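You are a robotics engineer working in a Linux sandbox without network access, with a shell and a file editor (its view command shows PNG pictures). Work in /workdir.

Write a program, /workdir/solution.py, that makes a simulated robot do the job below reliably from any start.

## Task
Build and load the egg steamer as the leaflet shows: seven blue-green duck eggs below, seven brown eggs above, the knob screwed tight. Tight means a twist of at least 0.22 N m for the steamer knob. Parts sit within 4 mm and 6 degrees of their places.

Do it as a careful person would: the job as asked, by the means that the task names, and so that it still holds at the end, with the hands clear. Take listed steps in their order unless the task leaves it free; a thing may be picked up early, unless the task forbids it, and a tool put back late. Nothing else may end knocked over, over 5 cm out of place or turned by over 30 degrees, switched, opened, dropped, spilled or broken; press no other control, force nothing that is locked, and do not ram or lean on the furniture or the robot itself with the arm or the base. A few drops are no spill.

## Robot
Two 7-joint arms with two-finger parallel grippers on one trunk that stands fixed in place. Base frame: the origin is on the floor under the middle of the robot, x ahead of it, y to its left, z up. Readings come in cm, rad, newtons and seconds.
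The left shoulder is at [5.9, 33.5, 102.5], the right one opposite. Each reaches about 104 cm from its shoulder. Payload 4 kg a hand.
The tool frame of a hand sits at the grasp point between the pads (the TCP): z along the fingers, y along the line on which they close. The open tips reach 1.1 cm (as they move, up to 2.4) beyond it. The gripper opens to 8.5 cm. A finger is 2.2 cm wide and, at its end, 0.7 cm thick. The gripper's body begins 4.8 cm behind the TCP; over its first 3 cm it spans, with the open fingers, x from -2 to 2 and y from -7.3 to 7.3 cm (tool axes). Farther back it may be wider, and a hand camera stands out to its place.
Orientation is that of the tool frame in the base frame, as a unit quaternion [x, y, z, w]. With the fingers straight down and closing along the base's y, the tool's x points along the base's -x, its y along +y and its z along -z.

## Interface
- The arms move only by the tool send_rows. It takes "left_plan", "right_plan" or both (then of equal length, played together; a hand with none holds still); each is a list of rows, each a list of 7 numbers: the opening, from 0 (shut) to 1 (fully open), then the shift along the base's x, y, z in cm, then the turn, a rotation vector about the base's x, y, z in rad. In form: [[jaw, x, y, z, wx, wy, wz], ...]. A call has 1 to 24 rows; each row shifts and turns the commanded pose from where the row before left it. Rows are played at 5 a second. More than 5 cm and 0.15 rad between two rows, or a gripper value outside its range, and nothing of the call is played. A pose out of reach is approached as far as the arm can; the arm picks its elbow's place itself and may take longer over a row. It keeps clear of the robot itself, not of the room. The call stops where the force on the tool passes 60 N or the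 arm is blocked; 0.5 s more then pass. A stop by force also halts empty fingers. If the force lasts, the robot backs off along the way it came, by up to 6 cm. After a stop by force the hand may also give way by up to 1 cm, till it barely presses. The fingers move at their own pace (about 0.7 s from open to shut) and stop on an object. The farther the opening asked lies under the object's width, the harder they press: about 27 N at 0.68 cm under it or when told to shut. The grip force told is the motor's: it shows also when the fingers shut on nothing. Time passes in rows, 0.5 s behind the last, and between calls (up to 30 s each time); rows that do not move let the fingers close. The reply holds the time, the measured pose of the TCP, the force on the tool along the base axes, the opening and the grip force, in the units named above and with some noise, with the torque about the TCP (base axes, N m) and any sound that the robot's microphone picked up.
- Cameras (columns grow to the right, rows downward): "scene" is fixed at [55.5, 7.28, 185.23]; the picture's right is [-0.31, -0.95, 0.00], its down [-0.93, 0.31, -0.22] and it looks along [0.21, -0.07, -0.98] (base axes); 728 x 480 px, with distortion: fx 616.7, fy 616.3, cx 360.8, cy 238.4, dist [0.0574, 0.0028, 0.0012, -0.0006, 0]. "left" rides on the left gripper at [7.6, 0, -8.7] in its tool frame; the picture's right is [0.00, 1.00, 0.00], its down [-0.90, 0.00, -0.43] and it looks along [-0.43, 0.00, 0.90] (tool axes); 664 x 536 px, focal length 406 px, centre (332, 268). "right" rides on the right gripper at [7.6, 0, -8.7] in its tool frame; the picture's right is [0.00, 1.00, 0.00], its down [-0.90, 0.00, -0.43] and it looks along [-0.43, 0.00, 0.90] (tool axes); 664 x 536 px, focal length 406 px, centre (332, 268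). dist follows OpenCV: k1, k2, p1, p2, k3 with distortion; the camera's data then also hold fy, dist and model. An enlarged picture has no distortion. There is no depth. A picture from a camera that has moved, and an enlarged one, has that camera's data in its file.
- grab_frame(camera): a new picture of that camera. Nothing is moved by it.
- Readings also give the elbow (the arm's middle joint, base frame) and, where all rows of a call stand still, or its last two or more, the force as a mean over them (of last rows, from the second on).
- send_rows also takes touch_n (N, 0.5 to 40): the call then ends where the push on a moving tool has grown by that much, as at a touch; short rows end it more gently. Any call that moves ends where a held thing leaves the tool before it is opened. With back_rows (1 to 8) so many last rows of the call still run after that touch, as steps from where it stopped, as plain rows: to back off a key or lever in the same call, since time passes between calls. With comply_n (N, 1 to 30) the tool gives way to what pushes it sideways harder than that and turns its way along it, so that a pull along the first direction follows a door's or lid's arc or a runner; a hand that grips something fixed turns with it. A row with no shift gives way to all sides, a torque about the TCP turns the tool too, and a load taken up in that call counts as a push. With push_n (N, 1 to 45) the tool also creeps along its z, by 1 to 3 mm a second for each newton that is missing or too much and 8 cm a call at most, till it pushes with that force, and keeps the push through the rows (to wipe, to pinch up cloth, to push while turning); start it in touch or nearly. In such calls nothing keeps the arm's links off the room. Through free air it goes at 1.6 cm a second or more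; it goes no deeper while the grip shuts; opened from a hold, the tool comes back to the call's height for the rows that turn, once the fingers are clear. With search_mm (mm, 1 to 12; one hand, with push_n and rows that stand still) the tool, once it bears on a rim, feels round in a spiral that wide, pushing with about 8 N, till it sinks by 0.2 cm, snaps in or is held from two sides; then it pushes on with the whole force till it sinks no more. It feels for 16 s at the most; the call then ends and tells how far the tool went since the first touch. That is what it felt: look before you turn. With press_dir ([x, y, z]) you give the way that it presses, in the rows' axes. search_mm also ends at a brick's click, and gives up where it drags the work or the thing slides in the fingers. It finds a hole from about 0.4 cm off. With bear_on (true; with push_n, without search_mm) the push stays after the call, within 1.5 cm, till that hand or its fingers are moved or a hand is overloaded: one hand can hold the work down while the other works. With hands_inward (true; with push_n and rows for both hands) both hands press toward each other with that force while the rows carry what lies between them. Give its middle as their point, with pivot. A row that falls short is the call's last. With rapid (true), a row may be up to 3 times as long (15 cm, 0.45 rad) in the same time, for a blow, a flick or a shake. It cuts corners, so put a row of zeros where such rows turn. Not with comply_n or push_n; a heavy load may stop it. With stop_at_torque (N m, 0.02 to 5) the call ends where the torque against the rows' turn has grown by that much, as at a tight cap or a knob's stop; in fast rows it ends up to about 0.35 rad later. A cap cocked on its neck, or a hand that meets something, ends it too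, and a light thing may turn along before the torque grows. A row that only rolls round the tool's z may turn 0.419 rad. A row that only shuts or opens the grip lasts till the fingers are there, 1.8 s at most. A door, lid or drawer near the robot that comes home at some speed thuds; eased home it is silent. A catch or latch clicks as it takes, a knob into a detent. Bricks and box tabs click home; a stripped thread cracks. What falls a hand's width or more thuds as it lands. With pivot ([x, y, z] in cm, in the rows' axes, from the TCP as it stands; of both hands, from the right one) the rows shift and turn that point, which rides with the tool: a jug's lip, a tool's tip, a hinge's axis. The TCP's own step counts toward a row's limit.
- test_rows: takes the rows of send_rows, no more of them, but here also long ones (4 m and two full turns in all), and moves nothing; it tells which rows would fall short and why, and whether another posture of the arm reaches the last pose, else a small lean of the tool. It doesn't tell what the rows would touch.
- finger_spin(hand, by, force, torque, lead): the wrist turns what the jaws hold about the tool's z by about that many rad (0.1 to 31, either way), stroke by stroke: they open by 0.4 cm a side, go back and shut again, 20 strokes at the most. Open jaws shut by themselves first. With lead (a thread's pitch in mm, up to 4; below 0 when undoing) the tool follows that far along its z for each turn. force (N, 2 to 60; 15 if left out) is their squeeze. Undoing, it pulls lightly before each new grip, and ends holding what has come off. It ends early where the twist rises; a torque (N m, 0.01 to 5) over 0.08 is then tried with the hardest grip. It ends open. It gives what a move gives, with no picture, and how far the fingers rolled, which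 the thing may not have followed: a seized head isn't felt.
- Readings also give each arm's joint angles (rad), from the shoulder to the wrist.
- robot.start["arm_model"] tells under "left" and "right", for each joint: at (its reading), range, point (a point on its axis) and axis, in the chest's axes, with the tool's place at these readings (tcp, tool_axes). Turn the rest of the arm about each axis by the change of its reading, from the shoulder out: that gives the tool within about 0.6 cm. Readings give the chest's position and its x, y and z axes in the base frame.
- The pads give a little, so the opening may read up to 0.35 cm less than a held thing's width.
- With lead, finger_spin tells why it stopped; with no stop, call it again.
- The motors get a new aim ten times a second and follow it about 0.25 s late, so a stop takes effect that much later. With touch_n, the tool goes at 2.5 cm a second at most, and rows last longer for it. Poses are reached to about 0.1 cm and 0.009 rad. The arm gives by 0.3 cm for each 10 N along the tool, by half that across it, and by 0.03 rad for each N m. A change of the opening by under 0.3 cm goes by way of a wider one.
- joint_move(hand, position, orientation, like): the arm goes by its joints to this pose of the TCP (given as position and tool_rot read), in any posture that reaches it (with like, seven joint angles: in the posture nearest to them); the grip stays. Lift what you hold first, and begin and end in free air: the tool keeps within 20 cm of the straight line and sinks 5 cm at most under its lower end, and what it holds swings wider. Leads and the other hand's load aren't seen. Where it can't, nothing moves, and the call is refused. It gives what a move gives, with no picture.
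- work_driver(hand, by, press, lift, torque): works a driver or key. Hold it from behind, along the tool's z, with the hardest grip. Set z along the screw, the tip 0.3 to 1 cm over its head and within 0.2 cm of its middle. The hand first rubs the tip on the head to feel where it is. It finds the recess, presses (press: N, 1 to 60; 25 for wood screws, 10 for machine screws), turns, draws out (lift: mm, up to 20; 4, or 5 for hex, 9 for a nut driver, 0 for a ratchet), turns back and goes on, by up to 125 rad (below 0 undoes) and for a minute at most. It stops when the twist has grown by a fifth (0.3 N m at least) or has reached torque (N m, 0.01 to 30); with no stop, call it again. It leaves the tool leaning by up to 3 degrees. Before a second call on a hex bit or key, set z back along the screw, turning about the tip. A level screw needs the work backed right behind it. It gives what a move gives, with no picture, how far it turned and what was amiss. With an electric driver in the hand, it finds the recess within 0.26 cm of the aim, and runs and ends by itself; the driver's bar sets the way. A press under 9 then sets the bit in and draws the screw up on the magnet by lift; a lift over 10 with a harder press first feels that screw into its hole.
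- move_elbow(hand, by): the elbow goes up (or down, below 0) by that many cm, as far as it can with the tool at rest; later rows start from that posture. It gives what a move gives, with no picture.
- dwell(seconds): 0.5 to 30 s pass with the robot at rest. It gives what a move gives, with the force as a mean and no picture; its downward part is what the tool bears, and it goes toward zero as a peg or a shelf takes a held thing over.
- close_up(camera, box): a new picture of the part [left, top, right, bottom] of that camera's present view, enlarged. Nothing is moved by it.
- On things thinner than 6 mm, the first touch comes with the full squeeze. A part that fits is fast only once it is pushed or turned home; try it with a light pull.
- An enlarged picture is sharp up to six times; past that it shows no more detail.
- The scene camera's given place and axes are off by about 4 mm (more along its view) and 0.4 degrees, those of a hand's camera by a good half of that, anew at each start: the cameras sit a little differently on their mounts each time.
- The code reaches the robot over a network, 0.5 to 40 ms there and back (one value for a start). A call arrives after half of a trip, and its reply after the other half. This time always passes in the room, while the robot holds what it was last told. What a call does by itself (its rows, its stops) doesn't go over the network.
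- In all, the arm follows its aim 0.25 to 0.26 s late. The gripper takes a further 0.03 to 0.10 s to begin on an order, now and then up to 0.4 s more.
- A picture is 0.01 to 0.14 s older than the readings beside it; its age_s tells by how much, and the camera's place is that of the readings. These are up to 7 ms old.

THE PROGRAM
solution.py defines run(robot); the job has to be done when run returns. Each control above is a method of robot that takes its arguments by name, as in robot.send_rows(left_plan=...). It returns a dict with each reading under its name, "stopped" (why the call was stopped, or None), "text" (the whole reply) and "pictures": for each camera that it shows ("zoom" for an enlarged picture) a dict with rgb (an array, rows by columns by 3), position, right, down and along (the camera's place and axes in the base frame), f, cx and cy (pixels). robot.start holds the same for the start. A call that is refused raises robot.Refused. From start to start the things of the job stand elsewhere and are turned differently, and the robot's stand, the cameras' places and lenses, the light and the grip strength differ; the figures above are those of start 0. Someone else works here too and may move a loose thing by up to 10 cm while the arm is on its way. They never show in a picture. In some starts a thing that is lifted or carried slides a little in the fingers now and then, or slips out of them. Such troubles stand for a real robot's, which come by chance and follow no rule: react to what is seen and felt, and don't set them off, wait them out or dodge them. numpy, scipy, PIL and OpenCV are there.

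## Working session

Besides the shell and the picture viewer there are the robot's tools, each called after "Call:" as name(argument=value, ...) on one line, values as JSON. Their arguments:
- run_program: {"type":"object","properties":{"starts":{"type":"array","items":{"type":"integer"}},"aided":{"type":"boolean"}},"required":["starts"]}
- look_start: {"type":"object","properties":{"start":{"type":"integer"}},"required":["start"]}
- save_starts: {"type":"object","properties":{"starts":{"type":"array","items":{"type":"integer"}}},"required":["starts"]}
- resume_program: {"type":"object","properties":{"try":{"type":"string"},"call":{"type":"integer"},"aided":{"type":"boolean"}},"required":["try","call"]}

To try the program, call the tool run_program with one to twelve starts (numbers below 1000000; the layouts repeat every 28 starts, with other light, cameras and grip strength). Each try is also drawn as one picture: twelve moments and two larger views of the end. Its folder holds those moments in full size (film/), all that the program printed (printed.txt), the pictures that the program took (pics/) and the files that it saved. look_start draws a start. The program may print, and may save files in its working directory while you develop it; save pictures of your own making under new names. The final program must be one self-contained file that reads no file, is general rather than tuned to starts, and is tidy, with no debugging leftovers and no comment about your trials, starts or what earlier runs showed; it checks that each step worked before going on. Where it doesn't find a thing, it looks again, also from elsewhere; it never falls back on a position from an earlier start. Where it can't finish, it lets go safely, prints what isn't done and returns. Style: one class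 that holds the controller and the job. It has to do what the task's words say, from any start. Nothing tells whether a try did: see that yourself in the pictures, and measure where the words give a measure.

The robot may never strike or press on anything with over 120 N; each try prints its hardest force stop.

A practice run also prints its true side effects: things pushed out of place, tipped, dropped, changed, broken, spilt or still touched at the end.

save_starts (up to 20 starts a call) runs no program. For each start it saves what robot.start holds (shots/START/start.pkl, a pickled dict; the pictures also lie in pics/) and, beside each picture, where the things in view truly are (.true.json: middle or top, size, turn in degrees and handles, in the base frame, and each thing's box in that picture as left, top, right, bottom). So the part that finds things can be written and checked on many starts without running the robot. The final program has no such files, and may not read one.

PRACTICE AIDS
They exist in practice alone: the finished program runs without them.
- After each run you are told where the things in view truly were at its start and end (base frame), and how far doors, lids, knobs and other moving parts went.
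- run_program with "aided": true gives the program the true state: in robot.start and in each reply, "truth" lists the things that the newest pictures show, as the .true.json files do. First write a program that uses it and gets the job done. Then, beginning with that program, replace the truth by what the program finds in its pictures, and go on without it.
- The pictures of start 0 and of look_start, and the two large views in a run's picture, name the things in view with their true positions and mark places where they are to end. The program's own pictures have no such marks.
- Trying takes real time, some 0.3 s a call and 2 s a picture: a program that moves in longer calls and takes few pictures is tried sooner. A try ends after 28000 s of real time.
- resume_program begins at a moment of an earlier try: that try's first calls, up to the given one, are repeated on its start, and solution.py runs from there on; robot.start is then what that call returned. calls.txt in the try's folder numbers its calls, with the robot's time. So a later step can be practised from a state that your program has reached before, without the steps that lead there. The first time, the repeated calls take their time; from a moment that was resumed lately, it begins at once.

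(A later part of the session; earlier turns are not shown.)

```bash
cd /workdir; wc -l src/*.py; cat mk; cat src/f_job.py
```

```text
  409 src/a_geometry.py
  276 src/b_vision.py
  155 src/c_survey.py
  224 src/d_motion.py
  213 src/e_looking.py
  406 src/f_job.py
  118 src/z_dev.py
 1801 total
#!/bin/bash
cd /workdir; cat src/[a-w]_*.py src/z_dev.py "$@" > solution.py; python3 -c "import solution"; date
    # ------------------------------------------------------------ handling

    def grasps(self, thing, hands, tilts, depths, margin=.05, by_ends=False):
        """Ways to grip a thing with its axis at one of these tilts to the fingers."""
        options = []
        spares = (.9,) if thing.kind in EGG_IN_TRAY else (1.6, .9)
        for hand, tilt, depth, spare in product(hands, tilts, depths, spares):
            if by_ends:
                hold = gripped(endwise(thing), tilt, depth)
                ways = [(endwise(thing), side * thing.frame[:, 1]) for side in (1, -1)]
            elif is_lying(thing):
                hold = gripped(thing, tilt, min(depth, thing.radius - .15))
                ends = [thing, flipped(thing)] if thing.kind in TUBES else [thing]
                ways = [(end, -UP) for end in ends]
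            else:
                hold = gripped(thing, tilt, depth)
                natural = bearing(thing.middle - self.shoulder[hand])
                ways = [(thing, heading(natural + offset)) for offset in range(-72, 73, 12)]
            for seen_as, forward in ways:
                pose = holding_pose(hold, thing.middle, forward, seen_as.frame[:, 2])
                poses = [backed(pose, back) for back in (0, 1.5, 3.5, HOVER)] + [raised(pose, 4)]
                jaw = grip_width(seen_as) + spare
                cost = (self.rating(hand, poses, jaw, thing, margin) + .3 * tilts.index(tilt)
                        - 1.5 * depth - .5 * spare + .2 * self.is_parked(hand))
                options.append(SimpleNamespace(
                    cost=cost, hand=hand, jaw=jaw, pose=backed(pose, HOVER), thing=thing,
                    seen_as=seen_as, hold=hold, forward=forward))
        return options

    def approach(self, pose, thing):
        """Slides the open fingers round a thing."""
        touched = self.move(backed(pose, HOVER - 1.5), pose, step=.5, touch_n=4)
        if np.linalg.norm(self.pose(self.hand)[0] - pose[0]) > (.4 if touched else .55):
            raise RuntimeError(f'the fingers met something on their way to the {thing.kind}')

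    def pick(self, options):
        """Takes up a thing by the best of these grasps, after a last look at it."""
        grasp = self.go_to_best(options)
        if self.is_wound_up():
            self.park(self.hand)
            grasp = self.go_to_best(options)
        view = self.look(balls_of(grasp.thing))
        least = .4 if is_lying(grasp.thing) else .5
        thing = self.find(grasp.seen_as, view, 1.2, (0, -4, 4), least=least)
        pose = holding_pose(grasp.hold, thing.middle, grasp.forward, thing.frame[:, 2])
        self.approach(pose, thing)
        self.grip(grip_width(thing) - GRIPS[thing.kind].squeeze)
        self.loose = [other for other in self.loose if other is not grasp.thing]
        self.held, self.source = in_tool(thing, self.pose(self.hand)), pose
        self.held.middle[1] = 0
        self.check_hold()
        self.move(raised(pose, 3), step=1.5)

    def in_hand(self):
        return in_room(self.held, self.pose(self.hand))

    def review_hold(self, view):
        """Takes from a view how the held thing really sits in the fingers."""
        thing = self.in_hand()
        found = locate(thing, self.past_others(view, thing), .5, freedom=IN_HAND)
        if found.score > .55:
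            self.held = in_tool(found, self.pose(self.hand))

    def lower(self, height, step, **guard):
        """Lowers the held thing's bottom to that height; tells whether it touched before."""
        pose = self.aim[self.hand]
        drop = bottom(in_room(self.held, pose)) - height
        return drop > 0 and self.move(raised(pose, -drop), step=step, **guard)

    def draw_back(self, jaw):
        self.grip(jaw)
        pose = self.aim[self.hand]
        self.move(backed(pose, 3), raised(backed(pose, HOVER), 1.5), step=2.5)

    def let_go(self, spare):
        """Opens the fingers by spare, draws back and returns the thing as it was left."""
        thing, self.held = self.in_hand(), None
        self.draw_back(grip_width(thing) + spare)
        return true_shape(thing)

    def put_down(self, places):
        """Sets the held thing down at the best of the places: pairs of a cost and a tool pose."""
        jaw = grip_width(self.held) + .9
        pose = self.go_to_best([
            SimpleNamespace(cost=cost + self.rating(self.hand, [pose], jaw, margin=-.1),
                            hand=self.hand, pose=raised(pose, 3))
            for cost, pose in sorted(places, key=lambda place: place[0])[:60]]).pose
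        self.move(raised(pose, -2.5), raised(pose, -3.1), step=.3, touch_n=3)
        self.loose.append(self.let_go(.9))

    def free_places(self):
        """Places on the open table for the held thing, from which it is easy to take again."""
        thing, shoulder, places = in_room(self.held, self.source), self.shoulder[self.hand], []
        height = TABLE_HEIGHT + (thing.radius if is_lying(thing) else thing.height / 2)
        spots, room = map_at(height)[::10, ::10].reshape(-1, 3), self.room[::10, ::10].flatten()
        for other in self.things():
            room = np.minimum(room, gaps(np.c_[spots, np.zeros(len(spots))], other))
        next_hold = gripped(true_shape(thing), GRIPS[thing.kind].tilts[0], 1)
        for (spot, space), offset in product(zip(spots[room > 3.5], room[room > 3.5]),
                                             (0, -40, 40, -80, 80)):
            azimuth = bearing(spot - shoulder) + offset
            next_azimuth = azimuth - np.copysign(90, offset) * thing.endwise
            poses = (level_pose(self.held, spot, azimuth, is_lying(thing)),
                     level_pose(next_hold, spot, next_azimuth, is_lying(true_shape(thing))))
            effort = max(strain(shoulder, pose) for pose in poses)
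            if effort < .8:
                cost = 2 * effort + apart(spot, thing.middle) / 30 - min(space, 7) / 2
                places.append((cost, poses[0]))
        return places

    # ------------------------------------------------------------ the job

    def lift_off_rod(self):
        rise = top(self.stack[1]) + 2 - bottom(self.in_hand())
        self.move(raised(self.aim[self.hand], max(rise, 0)), step=1)

    def start_on_rod(self, seat, depth, turns):
        """Gets the held part's bore over the rod's tip and that deep onto it."""
        rod, jaw = self.stack[1], grip_width(self.held)
        over = (rod.height + self.held.height) / 2
        for _ in range(3):
            tip = along(rod, over)
            options = []
            for offset in turns:
                forward = heading(bearing(tip - self.shoulder[self.hand]) + offset)
                pose = holding_pose(self.held, tip, forward)
                way = [raised(pose, z) for z in np.linspace(1.2, seat - top(rod), 8)]
                beside = pose[0] + 1.2 * UP - (self.held.radius + 6) * forward, pose[1]
                options.append(SimpleNamespace(
                    cost=self.rating(self.hand, way, jaw + 1.4, rod) + abs(offset - turns[0]) / 60,
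                    hand=self.hand, pose=beside, forward=forward))
            forward = self.go_to_best(options).forward
            self.review_hold(self.look(balls_of(self.in_hand())))
            view = self.look(balls_of(rod)[-6:])
            self.shift_steamer(self.find(rod, view, 1.3, least=.45).middle - rod.middle)
            pose = holding_pose(self.held, along(rod, over), forward)
            self.move(raised(pose, 1.1), raised(pose, .6), step=2.5)
            for _ in range(2):
                if self.lower(top(rod) - depth - 1.2, .3, touch_n=2.5):
                    self.call('send_rows', **self.plan([self.aim[self.hand]] * 3), push_n=4,
                              search_mm=3, press_dir=[0, 0, -1])
                    self.aim[self.hand] = self.pose(self.hand)
                    self.check_hold()
                if bottom(self.in_hand()) < top(rod) - depth:
                    return
            self.lift_off_rod()
        raise RuntimeError(f'the {self.held.kind} does not go onto the rod')

    def seat_height(self):
        """The height of the top of what is on the rod."""
        return TABLE_HEIGHT + FOOT_FLOOR + sum(part.height for part in self.stack[2:])

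    def move_aside(self, part):
        """Takes a part to a free spot by whatever grasp there is, and returns it as it was left."""
        if is_lying(part):
            self.pick(self.grasps(part, SIDES, (90, 75, 60), (1.1, .7, .45))
                      + self.grasps(part, SIDES, (0, 20, 35), (1.1, 1.7, .5), by_ends=True))
        else:
            self.pick(self.grasps(part, SIDES, (30, 15, 0, 52, 68), (1.1, .7)))
        self.put_down(self.free_places())
        return self.loose[-1]

    def take_part(self, kind):
        """Picks a part up ready for the rod; one that is hemmed in goes to a free spot first."""
        part = max(self.all_loose(kind), key=lambda thing: thing.middle[1])
        grip = GRIPS[kind]
        options = self.grasps(part, SIDES, grip.tilts, grip.depths, margin=.35)
        for _ in range(2):
            if min(option.cost for option in options) == np.inf:
                part = self.move_aside(part)
                options = self.grasps(part, SIDES, grip.tilts, grip.depths)
        self.pick(options)

    def thread(self, kind):
        """Slides a spacer, plate or sleeve down the rod onto what is there."""
        seat = self.seat_height()
        self.take_part(kind)
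        self.start_on_rod(seat, 2, (0, -15, 15, -30, 30))
        for _ in range(5):
            if not self.lower(seat + .45, .8, touch_n=7, comply_n=1.2):
                break
        for _ in range(3):
            self.lower(seat - .6, .15, touch_n=3.5)
            if bottom(self.in_hand()) < seat + .25:
                break
        if abs(bottom(self.in_hand()) - seat) > .45:
            raise RuntimeError(f'the {kind} does not reach its seat')
        part = self.let_go(1.4)
        middle = *self.stack[1].middle[:2], seat + part.height / 2
        self.stack.append(make_thing(kind, middle, spin(bearing(part.frame[:, 0]))))

    def review_plate(self, plate, view, least=.5):
        """Takes from a view where a plate on the rod is and how it is turned."""
        found = self.find(plate, view, .8, range(-24, 25, 3), ROCKING, least)
        self.shift_steamer(found.middle - plate.middle)
        plate.frame = found.frame

    def load_egg(self, kind):
        """Stands an egg in the near hole of the top plate and turns the next hole near with it."""
        plate, lower_plate = self.top_disc(), self.stack[3]
        eggs = self.all_loose(kind)
        if not plate.eggs:
            plate.loader = 'left' if eggs[0].middle[1] > plate.middle[1] else 'right'
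        hand, last = plate.loader, len(plate.eggs) == 6
        if last and plate is not lower_plate:
            near = min(eggs_of(lower_plate), key=lambda egg: apart(egg.middle, self.shoulder[hand]))
            self.face(near, 26, (78, 70), [hand])
            self.review_plate(lower_plate, self.look(balls_of(lower_plate)), .3)
        depths = GRIPS[kind].depths[-1:] if last else GRIPS[kind].depths
        self.pick([grasp for egg in eggs
                   for grasp in self.grasps(egg, [hand], GRIPS[kind].tilts, depths)])

        home = bearing(plate.middle - self.shoulder[hand]) - 10 * SIDES[hand]

        def inward(index):
            return bearing(plate.middle - hole(plate, index))

        def seated(offset):
            egg = egg_in(plate, index, kind)
            return holding_pose(self.held, egg.middle, heading(inward(index) + offset),
                                egg.frame[:, 2])

        def swing():
            if last:
                return wrap(bearing(lower_plate.frame[:, 0]) - bearing(plate.frame[:, 0]),
                            HOLE_ANGLE)
            return wrap(home - inward(index)) + SIDES[hand] * HOLE_ANGLE

        index = min(set(range(7)) - set(plate.eggs), key=lambda k: abs(wrap(inward(k) - home)))
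        options = []
        for offset in range(-25, 26, 5):
            pose = seated(offset)
            way = [pose, backed(pose, 2), raised(pose, 3)]
            effort = strain(self.shoulder[hand], swung(pose, plate.middle, swing()))
            cost = self.rating(hand, way, grip_width(self.held) + .5) + 2 * max(effort - .6, 0)
            options.append(SimpleNamespace(
                cost=cost + abs(offset + 15 * SIDES[hand]) / 100, hand=hand, offset=offset,
                pose=(pose[0] + 6.5 * UP - 5 * heading(inward(index)), pose[1])))
        offset = self.go_to_best(options).offset
        view = self.look()
        self.review_plate(plate, view)
        self.review_hold(view)
        pose = seated(offset)
        self.move(raised(pose, 5.5), raised(pose, 3), step=2.5)
        self.correct_aim()
        if self.move(raised(pose, .45), step=.5, touch_n=4):
            raise RuntimeError(f'the {kind} does not go into its hole')
        angle = swing()
        if abs(angle) > 1:
            angles = [*np.linspace(0, angle + HOLE_PLAY * np.sign(angle), 9)[1:], angle]
            if self.move(*[swung(raised(pose, .45), plate.middle, a) for a in angles],
                         step=2, touch_n=7):
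                angle = wrap(bearing(plate.middle - self.in_hand().middle) - inward(index))
            plate.frame = spin(angle) @ plate.frame
        self.lower(bottom(egg_in(plate, index, kind)) - .05, .15, touch_n=3)
        self.let_go(.5)
        egg = egg_in(plate, index, kind)
        self.find(egg, self.look(balls_of(egg)), .4, freedom=IN_HAND)
        plate.eggs[index] = kind

    def start_knob(self):
        """Sets the knob on the rod and gives it a first twist to catch the thread."""
        self.take_part('knob')
        self.start_on_rod(self.seat_height(), KNOB_LEAD_IN / 2, (35, 20, 0))
        middle = self.in_hand().middle
        self.stack.append(make_thing('knob', middle))
        pose, self.held = self.aim[self.hand], None
        angle = bearing(middle - self.shoulder[self.hand]) - 35 - tool_angles(pose[1])[0]
        self.move(*[swung(pose, middle, a) for a in np.linspace(0, angle, 9)[1:]], step=2,
                  stop_at_torque=RUNNING_TORQUE)
        self.draw_back(grip_width(self.stack[-1]) + 1.4)

    def tighten_knob(self):
        """Runs the knob down stroke by stroke, and tightens it with a slow, firm one."""
        knob, width = self.stack[-1], grip_width(self.stack[-1])
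        seated = self.seat_height() - knob.height / 2
        hold = gripped(knob, 50, 1.9)
        hold.middle += .5 * hold.frame[:, 2]

        def pose_at(hand, angle):
            return holding_pose(hold, knob.middle,
                                heading(bearing(knob.middle - self.shoulder[hand]) + angle))

        def angle_now():
            return (tool_angles(self.aim[hand][1])[0]
                    - bearing(knob.middle - self.shoulder[hand]))

        def turn_to(angle, **options):
            return self.move(*[pose_at(hand, a) for a in np.linspace(angle_now(), angle, 13)[1:]],
                             **options)

        def regrip(angle, jaw):
            self.grip(width + .9)
            turn_to(angle)
            self.correct_aim()
            self.grip(jaw)
            if abs(self.state[hand + '_gripper_width'] - width) > .35:
                raise RuntimeError('the knob is not properly in the fingers')

        def cinch():
            """Turns on by small steps in the hardest grip; tells whether the knob is tight."""
            regrip(20, 0)
            twists = [0, 0]
            while angle_now() > -25 and min(twists[-2:]) < 1.5 * TIGHT_TORQUE:
                turn_to(angle_now() - 3)
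                twists.append(self.resistance(knob))
            return sorted(twists)[-2] > 1.35 * TIGHT_TORQUE

        hand = self.go_to_best([
            SimpleNamespace(cost=self.rating(hand, [pose_at(hand, 20)], width + .9, knob),
                            hand=hand, jaw=width + 1.4, pose=backed(pose_at(hand, 0), HOVER))
            for hand in SIDES]).hand
        found = self.find(knob, self.look(balls_of(knob)), 1.3)
        self.shift_steamer(found.middle - knob.middle)
        self.approach(pose_at(hand, 0), knob)
        reach = max([20] + [angle for angle in range(25, 56, 5)
                            if strain(self.shoulder[hand], pose_at(hand, angle)) < .8])
        for _ in range(3200 // (2 * reach)):
            regrip(reach, width - .55)
            firm = turn_to(-reach, stop_at_torque=RUNNING_TORQUE)
            drop = THREAD_PITCH * (reach - angle_now()) / 360
            knob.middle[2] = max(knob.middle[2] - drop, seated)
            if knob.middle[2] <= seated + .4 * firm and cinch() and cinch():
                self.draw_back(width + 1.4)
                self.find(knob, self.look(), .8)
                self.tight = True
                return
        raise RuntimeError('the knob does not get tight')

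    def resistance(self, knob):
        """The torque about its axis (N m) with which the knob resists being turned further."""
        lever = (self.pose(self.hand)[0] - knob.middle) / 100
        return (self.state[self.hand + '_wrist_torque'][2]
                + np.cross(lever, self.state[self.hand + '_wrist_force'])[2])

    def look_on_rod(self, kind):
        """Counts a part that was lost at the rod as built in, if it shows on its seat."""
        rod = self.stack[1]
        seat = top(rod) - KNOB_LEAD_IN if kind == 'knob' else self.seat_height()
        part = resting(kind, rod.middle, floor=seat - TABLE_HEIGHT)
        view = self.view_of(part, 21 + part.radius, (55, 45, 65))
        self.stack.append(self.find(part, view, .5, range(-24, 25, 3), ROCKING, .47))

    def make_safe(self):
        """After a step has failed: sets down what is still held and lifts the hand clear."""
        hand = self.hand
        self.aim[hand] = self.pose(hand)
        at_rod = self.held and apart(self.in_hand().middle, self.stack[1].middle) < 1.5
        if self.held and self.state[hand + '_gripper_width'] > grip_width(self.held) - .35:
            if at_rod:
                self.lift_off_rod()
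            elif apart(self.aim[hand][0], self.source[0]) > 1:
                with suppress(RuntimeError):
                    self.move(self.eased(raised(self.aim[hand], 4)), step=1.5)
            self.put_down([(-9, self.source)] + self.free_places() * (self.held.radius < 2))
        lost, self.held = self.held, None
        self.grip(self.state[hand + '_gripper_width'] + .8)
        self.move(self.eased(backed(self.aim[hand], 4)), step=1.5)
        if lost and at_rod:
            self.look_on_rod(lost.kind)

    def to_do(self):
        return STEPS[sum(1 + len(part.eggs) for part in self.stack[2:]) + self.tight:]

    def do_step(self):
        """Does the next step of the job, after a new look at the table where that is due."""
        if self.held:
            self.make_safe()
        if not self.calibrated:
            self.survey(['plate'])
            self.calibrate()
            self.calibrated = True
        if not self.surveyed:
            self.survey(GRIPS)
            self.surveyed = True
        kind = self.to_do()[0]
        if kind in EGG_IN_TRAY:
            return self.load_egg(kind)
        self.park(self.hand)
        if kind == 'knob':
            self.start_knob()
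        elif kind == 'tightening':
            self.tighten_knob()
        else:
            self.thread(kind)

    def do_job(self):
        """Works through the steps, tries each up to four times, and ends with the hands clear."""
        troubles, setbacks = (RuntimeError, ValueError, self.robot.Refused), []
        while self.to_do() and setbacks.count(len(self.to_do())) < 4:
            try:
                self.do_step()
            except troubles as trouble:
                print(f'Setback: {trouble}.')
                setbacks.append(len(self.to_do()))
                self.surveyed = False
                with suppress(*troubles):
                    self.make_safe()
        for hand in (self.hand, *SIDES):
            with suppress(*troubles):
                self.park(hand)
        print('Not done: ' + ', '.join(self.to_do()) if self.to_do() else 'The steamer is built.')


def run(robot):
    EggSteamer(robot).do_job()
```

```bash
cd /workdir; cat src/d_motion.py src/e_looking.py
```

```text
class EggSteamer:
    """Controls both arms and does the job. A step that fails raises RuntimeError."""

    def __init__(self, robot):
        self.robot = robot
        self.state = dict(robot.start)
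        self.aim = {hand: self.pose(hand) for hand in SIDES}
        self.jaw = dict.fromkeys(SIDES, OPEN)
        self.arms = {hand: dict(robot.start['arm_model'][hand], chest=robot.start['chest position'])
                     for hand in SIDES}
        self.shoulder = {hand: arm_at(arm, arm['at'])[0][1] for hand, arm in self.arms.items()}
        self.cameras = {hand: carried(make_view(robot.start['pictures'][hand]),
                                      (-position @ rotation, rotation.T))
                        for hand, (position, rotation) in self.aim.items()}
        self.mounts = {hand: np.zeros(6) for hand in SIDES}
        self.wound = dict.fromkeys(SIDES, 0.)
        self.stack, self.loose, self.room = [], [], np.zeros(MAP.shape[:2])
        self.bounds = dict.fromkeys(SIDES, PARKED['left'][1] + 15)
        self.calibrated = self.surveyed = self.tight = False
        self.hand, self.held, self.source = 'left', None, None
        self.chosen, self.shunned = self.aim['left'], []

    # ------------------------------------------------------------ moving

    def call(self, control, **arguments):
        self.state.update(getattr(self.robot, control)(**arguments))

    def pose(self, hand):
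        return (np.array(self.state[hand + '_position']),
                Rotation.from_quat(self.state[hand + '_tool_rot']).as_matrix())

    def joints(self, hand):
        return np.array(self.state[hand + '_joint angles'])

    def plan(self, poses):
        """The rows that take the working hand through the poses, as a control's argument."""
        legs = zip([self.aim[self.hand], *poses], poses)
        return {self.hand + '_plan': [
            np.r_[self.jaw[self.hand] / OPEN, b[0] - a[0], turn_between(a[1], b[1])].tolist()
            for a, b in legs]}

    def move(self, *path, step=4., **guard):
        """Moves the working hand along a path; tells whether a guard stopped it on the way."""
        poses = paced([self.aim[self.hand], *path], step)
        for first in range(0, len(poses), 24):
            part = poses[first:first + 24]
            self.call('send_rows', **self.plan(part), **guard)
            reached = self.pose(self.hand)
            astray = (np.linalg.norm(reached[0] - part[-1][0]) > 1
                      or np.linalg.norm(turn_between(reached[1], part[-1][1])) > .1)
            gave_way = self.state['stopped'] or astray or 'comply_n' in guard
            self.aim[self.hand] = reached if gave_way else part[-1]
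            self.check_hold()
            if self.state['stopped'] and guard:
                return True
            if self.state['stopped'] or astray:
                raise RuntimeError(f'the {self.hand} hand did not get where it was sent')
        return False

    def grip(self, width):
        self.jaw[self.hand] = np.clip(width, 0, OPEN)
        self.call('send_rows', **self.plan([self.aim[self.hand]]))

    def correct_aim(self):
        """In free air: takes half of the hand's offset from its aim to last, or more if large."""
        (position, rotation), aim = self.pose(self.hand), self.aim[self.hand]
        share = np.interp(np.linalg.norm(position - aim[0]), (.35, .7), (.5, 1))
        self.aim[self.hand] = (aim[0] + share * (position - aim[0]),
                               turn(share * turn_between(aim[1], rotation)) @ aim[1])

    def check_hold(self):
        if self.held and abs(self.state[self.hand + '_gripper_width'] + .1
                             - grip_width(self.held)) > .3:
            raise RuntimeError(f'the {self.held.kind} is not properly in the fingers')

    def all_loose(self, *kinds):
        return [thing for thing in self.loose if thing.kind in kinds]

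    def things(self):
        return self.loose + self.stack + [egg for part in self.stack for egg in eggs_of(part)]

    def clearance(self, poses, balls, without=None):
        """For each pose and each ball that rides on the tool, the gap to the nearest thing."""
        balls = at_poses(balls, poses)
        gap = np.min([balls[:, 2] - TABLE_HEIGHT + .2, self.bounds['left'] - balls[:, 1],
                      self.bounds['right'] + balls[:, 1]], axis=0) - balls[:, 3]
        for thing in self.things():
            if thing is not without:
                gap = np.minimum(gap, gaps(balls, thing))
        return gap.reshape(len(poses), -1)

    def rating(self, hand, poses, jaw, without=None, margin=.05):
        """The cost of working through these poses; infinite if they are too tight or too far."""
        effort = max(strain(self.shoulder[hand], pose) for pose in poses)
        if effort > 1:
            return np.inf
        gap = self.clearance(poses, hand_balls(jaw), without)
        crowding = np.exp(-gap.min(0).clip(0) / .3).sum() + 4 * np.exp(-gap.min() / .15)
        return effort + crowding if gap.min() > margin else np.inf

    def routes(self, goal):
        """Clear ways for the working hand to a pose, the best first."""
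        start, balls, rated = self.aim[self.hand], hand_balls(self.jaw[self.hand]), []
        if self.held:
            balls = np.vstack([balls, balls_of(self.held)])
        least = min(self.clearance([start, goal], balls).min() - .1, .8)
        for lift, pull in product((0, 3, 6, 10, 15, 21), (0, 7, 14)):
            path = arch(start, goal, lift, pull, self.wound[self.hand])
            gap = self.clearance(path, balls).min(1)
            effort = max(strain(self.shoulder[self.hand], pose) for pose in path)
            if gap.min() > least:
                tight = np.sum(np.maximum(2.5 - gap, 0) ** 2)
                rated.append((tight + 8 * max(effort - .6, 0) + (lift + pull) / 5, path))
        return [path for _, path in sorted(rated, key=lambda pair: pair[0])]

    def overruns(self, path):
        """Whether a path is likely to take a joint to its end."""
        arm = self.arms[self.hand]
        angles = list(postures(arm, self.joints(self.hand), path))
        return (np.abs(angles) > np.array(arm['range'])[:, 1]).any()

    def elbow_run(self, path):
        """How many poses of a path can be passed before the elbow may swing too far out or down.

        Its place is the less certain, the more the wrist turns and the nearer joints are to an end.
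        """
        hand, arm, now = self.hand, self.arms[self.hand], self.joints(self.hand)
        angles = np.array([now, *postures(arm, now, path)])
        elbows = np.array([arm_at(arm, posture)[0][3] for posture in angles[1:]])
        cramped = (np.abs(angles) > np.array(arm['range'])[:, 1] - .45)[1:, [0, 2, 4, 5, 6]].any(1)
        doubt = np.cumsum(3 * cramped + 2 * np.abs(np.diff(angles, axis=0))[:, 4:].max(1))
        excess = np.maximum(SIDES[hand] * elbows[:, 1] + doubt + ELBOW_RADIUS - self.bounds[hand],
                            TABLE_HEIGHT + 26 - elbows[:, 2])
        return np.append(excess > max(excess[0] + .5, 0), True).argmax()

    def follow(self, path):
        """Moves along a path, and raises the elbow where needed; tells whether it got through."""
        while path:
            if self.elbow_run(path) < len(path):
                self.call('move_elbow', hand=self.hand, by=25)
            count = self.elbow_run(path)
            if count < min(3, len(path)):
                return False
            self.move(*path[:count])
            path = path[count:]
        return True

    def travel(self, goal):
        """Brings the working hand to a pose past all things; tells whether there was a way."""
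        self.correct_aim()
        for path in sorted(self.routes(goal)[:5], key=self.overruns)[:3]:
            if 'short' not in self.robot.test_rows(**self.plan(path[1::2]))['text']:
                if not self.follow(path):
                    return False
                self.wound[self.hand] = tool_angles(goal[1])[0]
                self.correct_aim()
                return True
        return False

    def is_parked(self, hand):
        return np.linalg.norm(self.pose(hand)[0] - PARKED[hand]) < 1

    def is_twisted(self, hand, limit):
        """Whether an arm is bent back at the shoulder, or that far (rad) from the easy posture."""
        angles = self.joints(hand)
        return angles[1] < 0 or np.abs(angles - EASY_JOINTS).max() > limit

    def is_wound_up(self):
        """Whether the working wrist is turned over, or so far that it has no room left to work."""
        roll, bend, twist = self.joints(self.hand)[4:]
        return abs(roll) > (1.45 if bend < -.2 else 2.8) or abs(twist) > 2.8

    def eased(self, pose):
        """The pose, turned a little if a joint of the working arm is at its end."""
        arm, angles = self.arms[self.hand], self.joints(self.hand)
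        limits = np.array(arm['range'])[:, 1] - .1
        now, then = (arm_at(arm, q)[2][1] for q in (angles, angles.clip(-limits, limits)))
        return pose[0], then @ now.T @ pose[1]

    def untwist(self, pose, like=EASY_JOINTS):
        """Brings the working hand to a pose by its joints; tells whether the arm found a way."""
        try:
            self.call('joint_move', hand=self.hand, position=pose[0].tolist(), like=like,
                      orientation=Rotation.from_matrix(pose[1]).as_quat().tolist())
        except self.robot.Refused:
            return False
        self.aim[self.hand], self.wound[self.hand] = self.pose(self.hand), 0.
        return True

    def park(self, hand):
        """Takes a hand out of the way, into an easy posture."""
        self.hand, goal = hand, (PARKED[hand], tool_frame(0, 0))
        x, _, z = self.aim[hand][0]
        if not self.is_parked(hand) and (x > 50 or z < 100) and not self.travel(goal):
            self.move(raised(self.aim[hand], max(104 - z, 0)))
        if (self.is_twisted(hand, 1) or not self.is_parked(hand)) and not self.untwist(goal):
            halfway = [*EASY_JOINTS[:4], *(self.joints(hand)[4:] * [1, .3, 1]).tolist()]
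            self.untwist(arm_at(self.arms[hand], halfway)[2], halfway)
            if not (self.untwist(goal) or self.travel(goal)):
                raise RuntimeError(f'the {hand} hand cannot be parked')

    def drawbacks(self, hand, pose):
        """The cost of a pose that puts the elbow near the table's side, or that led to trouble."""
        wrist, elbow = backed(pose, WRIST_BACK)[0], backed(pose, WRIST_BACK + FOREARM)[0]
        sprawl = max(SIDES[hand] * elbow[1] + 3 * ELBOW_RADIUS - self.bounds[hand], 0)
        repeats = sum(np.linalg.norm(backed(other, WRIST_BACK)[0] - wrist) < 2.5
                      for other in self.shunned)
        return sprawl / 12 + .7 * repeats

    def go_to_best(self, options):
        """Travels to the cheapest option that can be reached, if need be from a fresh posture."""
        options = sorted((option for option in options if option.cost < np.inf),
                         key=lambda option: option.cost + self.drawbacks(option.hand, option.pose))
        for afresh, option in product((False, True), options[:8]):
            for hand in SIDES:
                twisted = not self.held and self.is_twisted(hand, 1.9)
                if (afresh or twisted or hand != option.hand) and not self.is_parked(hand):
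                    self.park(hand)
            self.hand, self.chosen = option.hand, option.pose
            self.jaw[self.hand] = getattr(option, 'jaw', self.jaw[self.hand])
            if self.travel(option.pose):
                return option
        raise RuntimeError('no pose for this step can be reached')

    # ------------------------------------------------------------ looking

    def camera_at(self, hand, pose):
        """Place and axes of a hand's camera at a pose, with that hand's own blind spots."""
        width = grip_width(self.held) if self.held else self.jaw[hand]
        return carried(changed(self.cameras[hand], blockers=hand_balls(width)), pose)

    def look(self, balls=None):
        """A new view from the working hand: the whole of it, or the part that shows the balls."""
        self.call('dwell', seconds=.5)
        expected = self.camera_at(self.hand, self.pose(self.hand))
        box = np.array([(0, 0), expected.size])
        if balls is not None:
            pixels = project(expected, balls[:, :3])
            margin = (balls[:, 3].max() + 3) * pixels_per_cm(expected, balls[:, :3].mean(0))
            part = np.clip([pixels.min(0) - margin, pixels.max(0) + margin], *box)
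            box = part if np.ptp(part, axis=0).min() > 50 else box
        self.call('close_up', camera=self.hand, box=box.astype(int).flatten().tolist())
        view = make_view(self.state['pictures']['zoom'], expected.blockers)
        return remounted(view, self.mounts[self.hand])

    def past_others(self, view, thing):
        """The view with blind spots for all that may hide a part of this thing."""
        others = self.things() + ([in_room(self.held, self.pose(self.hand))] if self.held else [])
        balls = [balls_of(other) - [0, 0, 0, .25] for other in others
                 if other.kind not in ('foot', 'board', 'unknown')
                 and apart(other.middle, thing.middle) < 25
                 and np.linalg.norm(other.middle - thing.middle) > .01]
        return changed(view, blockers=np.vstack([view.blockers, *balls]))

    def find(self, thing, view, span, spins=(0,), freedom=RESTING, least=.5):
        """A thing as the view shows it, near where it is expected."""
        for reach in (span, span / 2):
            found = locate(thing, self.past_others(view, thing), reach, spins, freedom)
            if found.score > least:
                return found
        raise RuntimeError(f'the {thing.kind} is not where it was expected')

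    def face(self, thing, distance, tilts, hands=SIDES, roll=0, earlier=None):
        """Brings a camera to where it sees a thing well, and well beside an earlier view."""
        options = []
        for hand, offset, tilt in product(hands, range(-60, 61, 20), tilts):
            azimuth = bearing(thing.middle - self.shoulder[hand]) + offset
            rotation = tool_frame(azimuth, tilt) @ spin(roll)
            camera = remounted(self.camera_at(hand, (np.zeros(3), rotation)), self.mounts[hand])
            pose = thing.middle - camera.eye - distance * camera.axes[:, 2], rotation
            gap = self.clearance([pose], hand_balls(self.jaw[hand])).min()
            effort = strain(self.shoulder[hand], pose)
            if gap > 1.5 and effort < 1:
                view = self.past_others(self.camera_at(hand, pose), thing)
                seen = in_sight(view, outline(thing, view.eye)[:, :3]).mean()
                alike = view.axes[:, 2] @ unit(thing.middle - earlier.eye) if earlier else 0
                cost = (effort - 3 * seen + abs(offset) / 200 + abs(tilt - tilts[0]) / 60
                        + .5 * self.is_parked(hand) + 8 * max(alike - .75, 0))
                options.append(SimpleNamespace(cost=cost, hand=hand, pose=pose))
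        self.go_to_best(options)

    def view_of(self, thing, *placing, **more):
        self.face(thing, *placing, **more)
        return self.look(balls_of(thing))

    def calibrate(self):
        """Finds how each camera sits on its mount, from its views of the plates."""
        plates = self.all_loose('plate')
        for hand in SIDES:
            plate = min(plates, key=lambda thing: apart(thing.middle, self.shoulder[hand]))
            views = [self.view_of(plate, 30, tilts, [hand], roll)
                     for tilts, roll in (((35, 25), 45), ((58, 48), 0), ((35, 25), -45))]
            rough = locate(plate, views[1], 2.5, (-3, 0, 3))
            x = fit(lambda x: [(remounted(view, x[:6]), moved(rough, x[6:])) for view in views],
                    np.r_[MOUNTING, RESTING], [.9, .6, .4, .25, .15, .1, .1])
            if min(agreement(remounted(view, x[:6]), moved(rough, x[6:]), .05)[0]
                   for view in views) < .65:
                raise RuntimeError('the plate moved while it was looked at')
            self.mounts[hand] += x[:6]
            vars(plate).update(vars(moved(rough, x[6:])))

    def overviews(self):
        """Lists of views of the table: first its two halves from high up, then nearer views."""
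        halves = []
        for hand in sorted(SIDES, key=lambda hand: hand != self.hand):
            self.go_to_best([SimpleNamespace(cost=0, hand=hand, jaw=OPEN,
                                             pose=(LOOKOUT[hand], tool_frame(0, 40)))])
            halves.append(self.look())
        bare = [colour_masks(view, TABLE_HEIGHT)['table'] for view in halves]
        self.room = depth_in(np.any(bare, axis=0))
        for hand, side in SIDES.items():
            edge = np.max(side * MAP[self.room > 2][:, 1], initial=0) + 2
            self.bounds[hand] = max(self.bounds[hand], edge + OVERHANG)
        yield halves
        for spot in LOOK_SPOTS:
            self.face(resting('plate', spot), 42, (40, 30, 55))
            yield [self.look()]

    def note(self, found):
        """Keeps the things found, unless a clearer sighting or the steamer is in the same place."""
        def same(a, b):
            if a.kind in FLAT or b.kind in FLAT:
                return a.kind == b.kind
            return apart(a.middle, b.middle) < min(a.radius, b.radius, 5)

        for thing in found:
            rivals = self.stack + [other for other in self.loose if other.score > thing.score]
            if not any(same(thing, rival) for rival in rivals):
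                self.loose = [other for other in self.loose if not same(thing, other)] + [thing]

    def missing(self, kinds):
        """Those of the kinds of which fewer are known than the job still needs."""
        return [kind for kind in kinds if self.to_do().count(kind) > len(self.all_loose(kind))]

    def top_disc(self):
        return [part for part in self.stack if part.kind in ('foot', 'plate')][-1]

    def shift_steamer(self, shift):
        for part in self.stack:
            part.middle = part.middle + shift * [1, 1, 0]

    def find_steamer(self, views):
        """Finds the foot, or the plate that covers it; tells whether it showed."""
        disc, sightings = self.top_disc() if self.stack else resting('foot', (0, 0)), []
        for view in views:
            places = ([locate(disc, self.past_others(view, disc), 11, range(-24, 25, 6))]
                      if self.stack else find_discs(view, disc))
            sightings += [changed(place, view=view) for place in places
                          if place.score > .55 and is_framed(view, place)]
        if not sightings:
            return False
        found = max(sightings, key=lambda place: place.score + np.mean(
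            [agreement(view, place, .15) for view in views]))
        self.stack = self.stack or [disc, resting('rod', disc.middle)]
        self.shift_steamer(found.middle - disc.middle)
        disc.frame = found.frame
        if disc is self.stack[-1] and len(disc.eggs) < 7:
            self.count_eggs(disc, [sighting.view for sighting in sightings])
        return True

    def count_eggs(self, plate, views):
        """Takes from the views which holes of the top plate hold an egg."""
        kind = 'duck egg' if plate is self.stack[3] else 'hen egg'
        plate.eggs = dict.fromkeys(range(7), kind)
        scores = np.mean([[locate(egg, self.past_others(view, egg), .4, freedom=IN_HAND).score
                           for egg in eggs_of(plate)] for view in views], axis=0)
        plate.eggs = {index: kind for index in range(7) if scores[index] > .5}

    def find_large_things(self, view):
        """Notes the loose plates, the trays, the board and the eggs that a view shows."""
        loaded = [balls_of(egg) for part in self.stack for egg in eggs_of(part)]
        view = changed(view, blockers=np.vstack([view.blockers, *loaded]))
        self.note(find_plates(view))
        masks = colour_masks(view, SPECK_HEIGHT)
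        for kind in TRAYS:
            self.note(find_flat(view, kind, masks[kind]))
        trays = self.all_loose(*TRAYS)
        brown = colour_masks(view, TABLE_HEIGHT + FLAT['board'][2])['brown']
        for tray in trays:
            brown &= ~covered(outline(tray, view.eye))
        self.note(find_flat(view, 'board', brown))
        masks = colour_masks(view, TABLE_HEIGHT + 3.6)
        for kind, colour in EGG_COLOUR.items():
            self.note(egg for egg in find_eggs(view, kind, masks[colour], trays)
                      if not self.stack or apart(egg.middle, self.stack[0].middle) > 11)

    def find_small_parts(self, views):
        """Looks closely at the views' specks, then at bare discs, till no small part is missing."""
        table, tried = map_at(TABLE_HEIGHT)[self.room > 2], []
        discs = (self.stack and [self.top_disc()]) + self.all_loose('plate')
        while self.missing(SMALL_PARTS) and len(tried) < 10:
            specks = [resting('unknown', point) for view in views
                      for point in find_specks(view, table, self.things())]
            fresh = [place for place in specks + discs if not place.eggs
                     and all(apart(place.middle, other.middle) > 2 for other in tried)]
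            if not fresh:
                return
            place = min(fresh, key=lambda place: apart(place.middle, LOOK_SPOTS[0]) > 40)
            known, self.loose, parts = self.loose, self.loose + specks, []
            with suppress(RuntimeError):
                parts = self.read_part(place)
            self.loose = known + parts
            tried += [] if parts else [place]

    def read_part(self, place):
        """The small part that two close views show at a place, as a list of one or none."""
        known = self.all_loose(*SMALL_PARTS)

        def close_view(thing, earlier=None):
            view = self.view_of(thing, 21 + thing.radius, (65, 50, 35), earlier=earlier)
            return reduce(wiped, known, self.past_others(view, thing))

        first = close_view(place)
        readings = readings_of(first, place, self.missing(SMALL_PARTS))[:5]
        if not readings:
            return []
        between = changed(place, middle=(place.middle + readings[0].middle) / 2)
        views = first, close_view(between, first)
        parts = [triangulated(part, views) for part in readings]
        others = known + self.stack + self.all_loose('plate')
        parts = [part for part in parts if part.score > .48 and part.middle[2] > TABLE_HEIGHT + .6
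                 and all(gaps(balls_of(part), other).min() > -.45 for other in others)]
        return parts and [best_of(parts)]

    def survey(self, kinds):
        """Finds the steamer and the things of these kinds anew, looking on till none is missing."""
        steamer_seen, self.loose = False, []
        for views in self.overviews():
            steamer_seen = steamer_seen or self.find_steamer(views)
            for view in views:
                self.find_large_things(view)
            if set(self.missing(kinds)) & set(SMALL_PARTS):
                self.find_small_parts(views[::-1])
            if steamer_seen and not self.missing(kinds):
                return
        raise RuntimeError('not found: ' + ', '.join(self.missing(kinds) or ['the steamer']))
```

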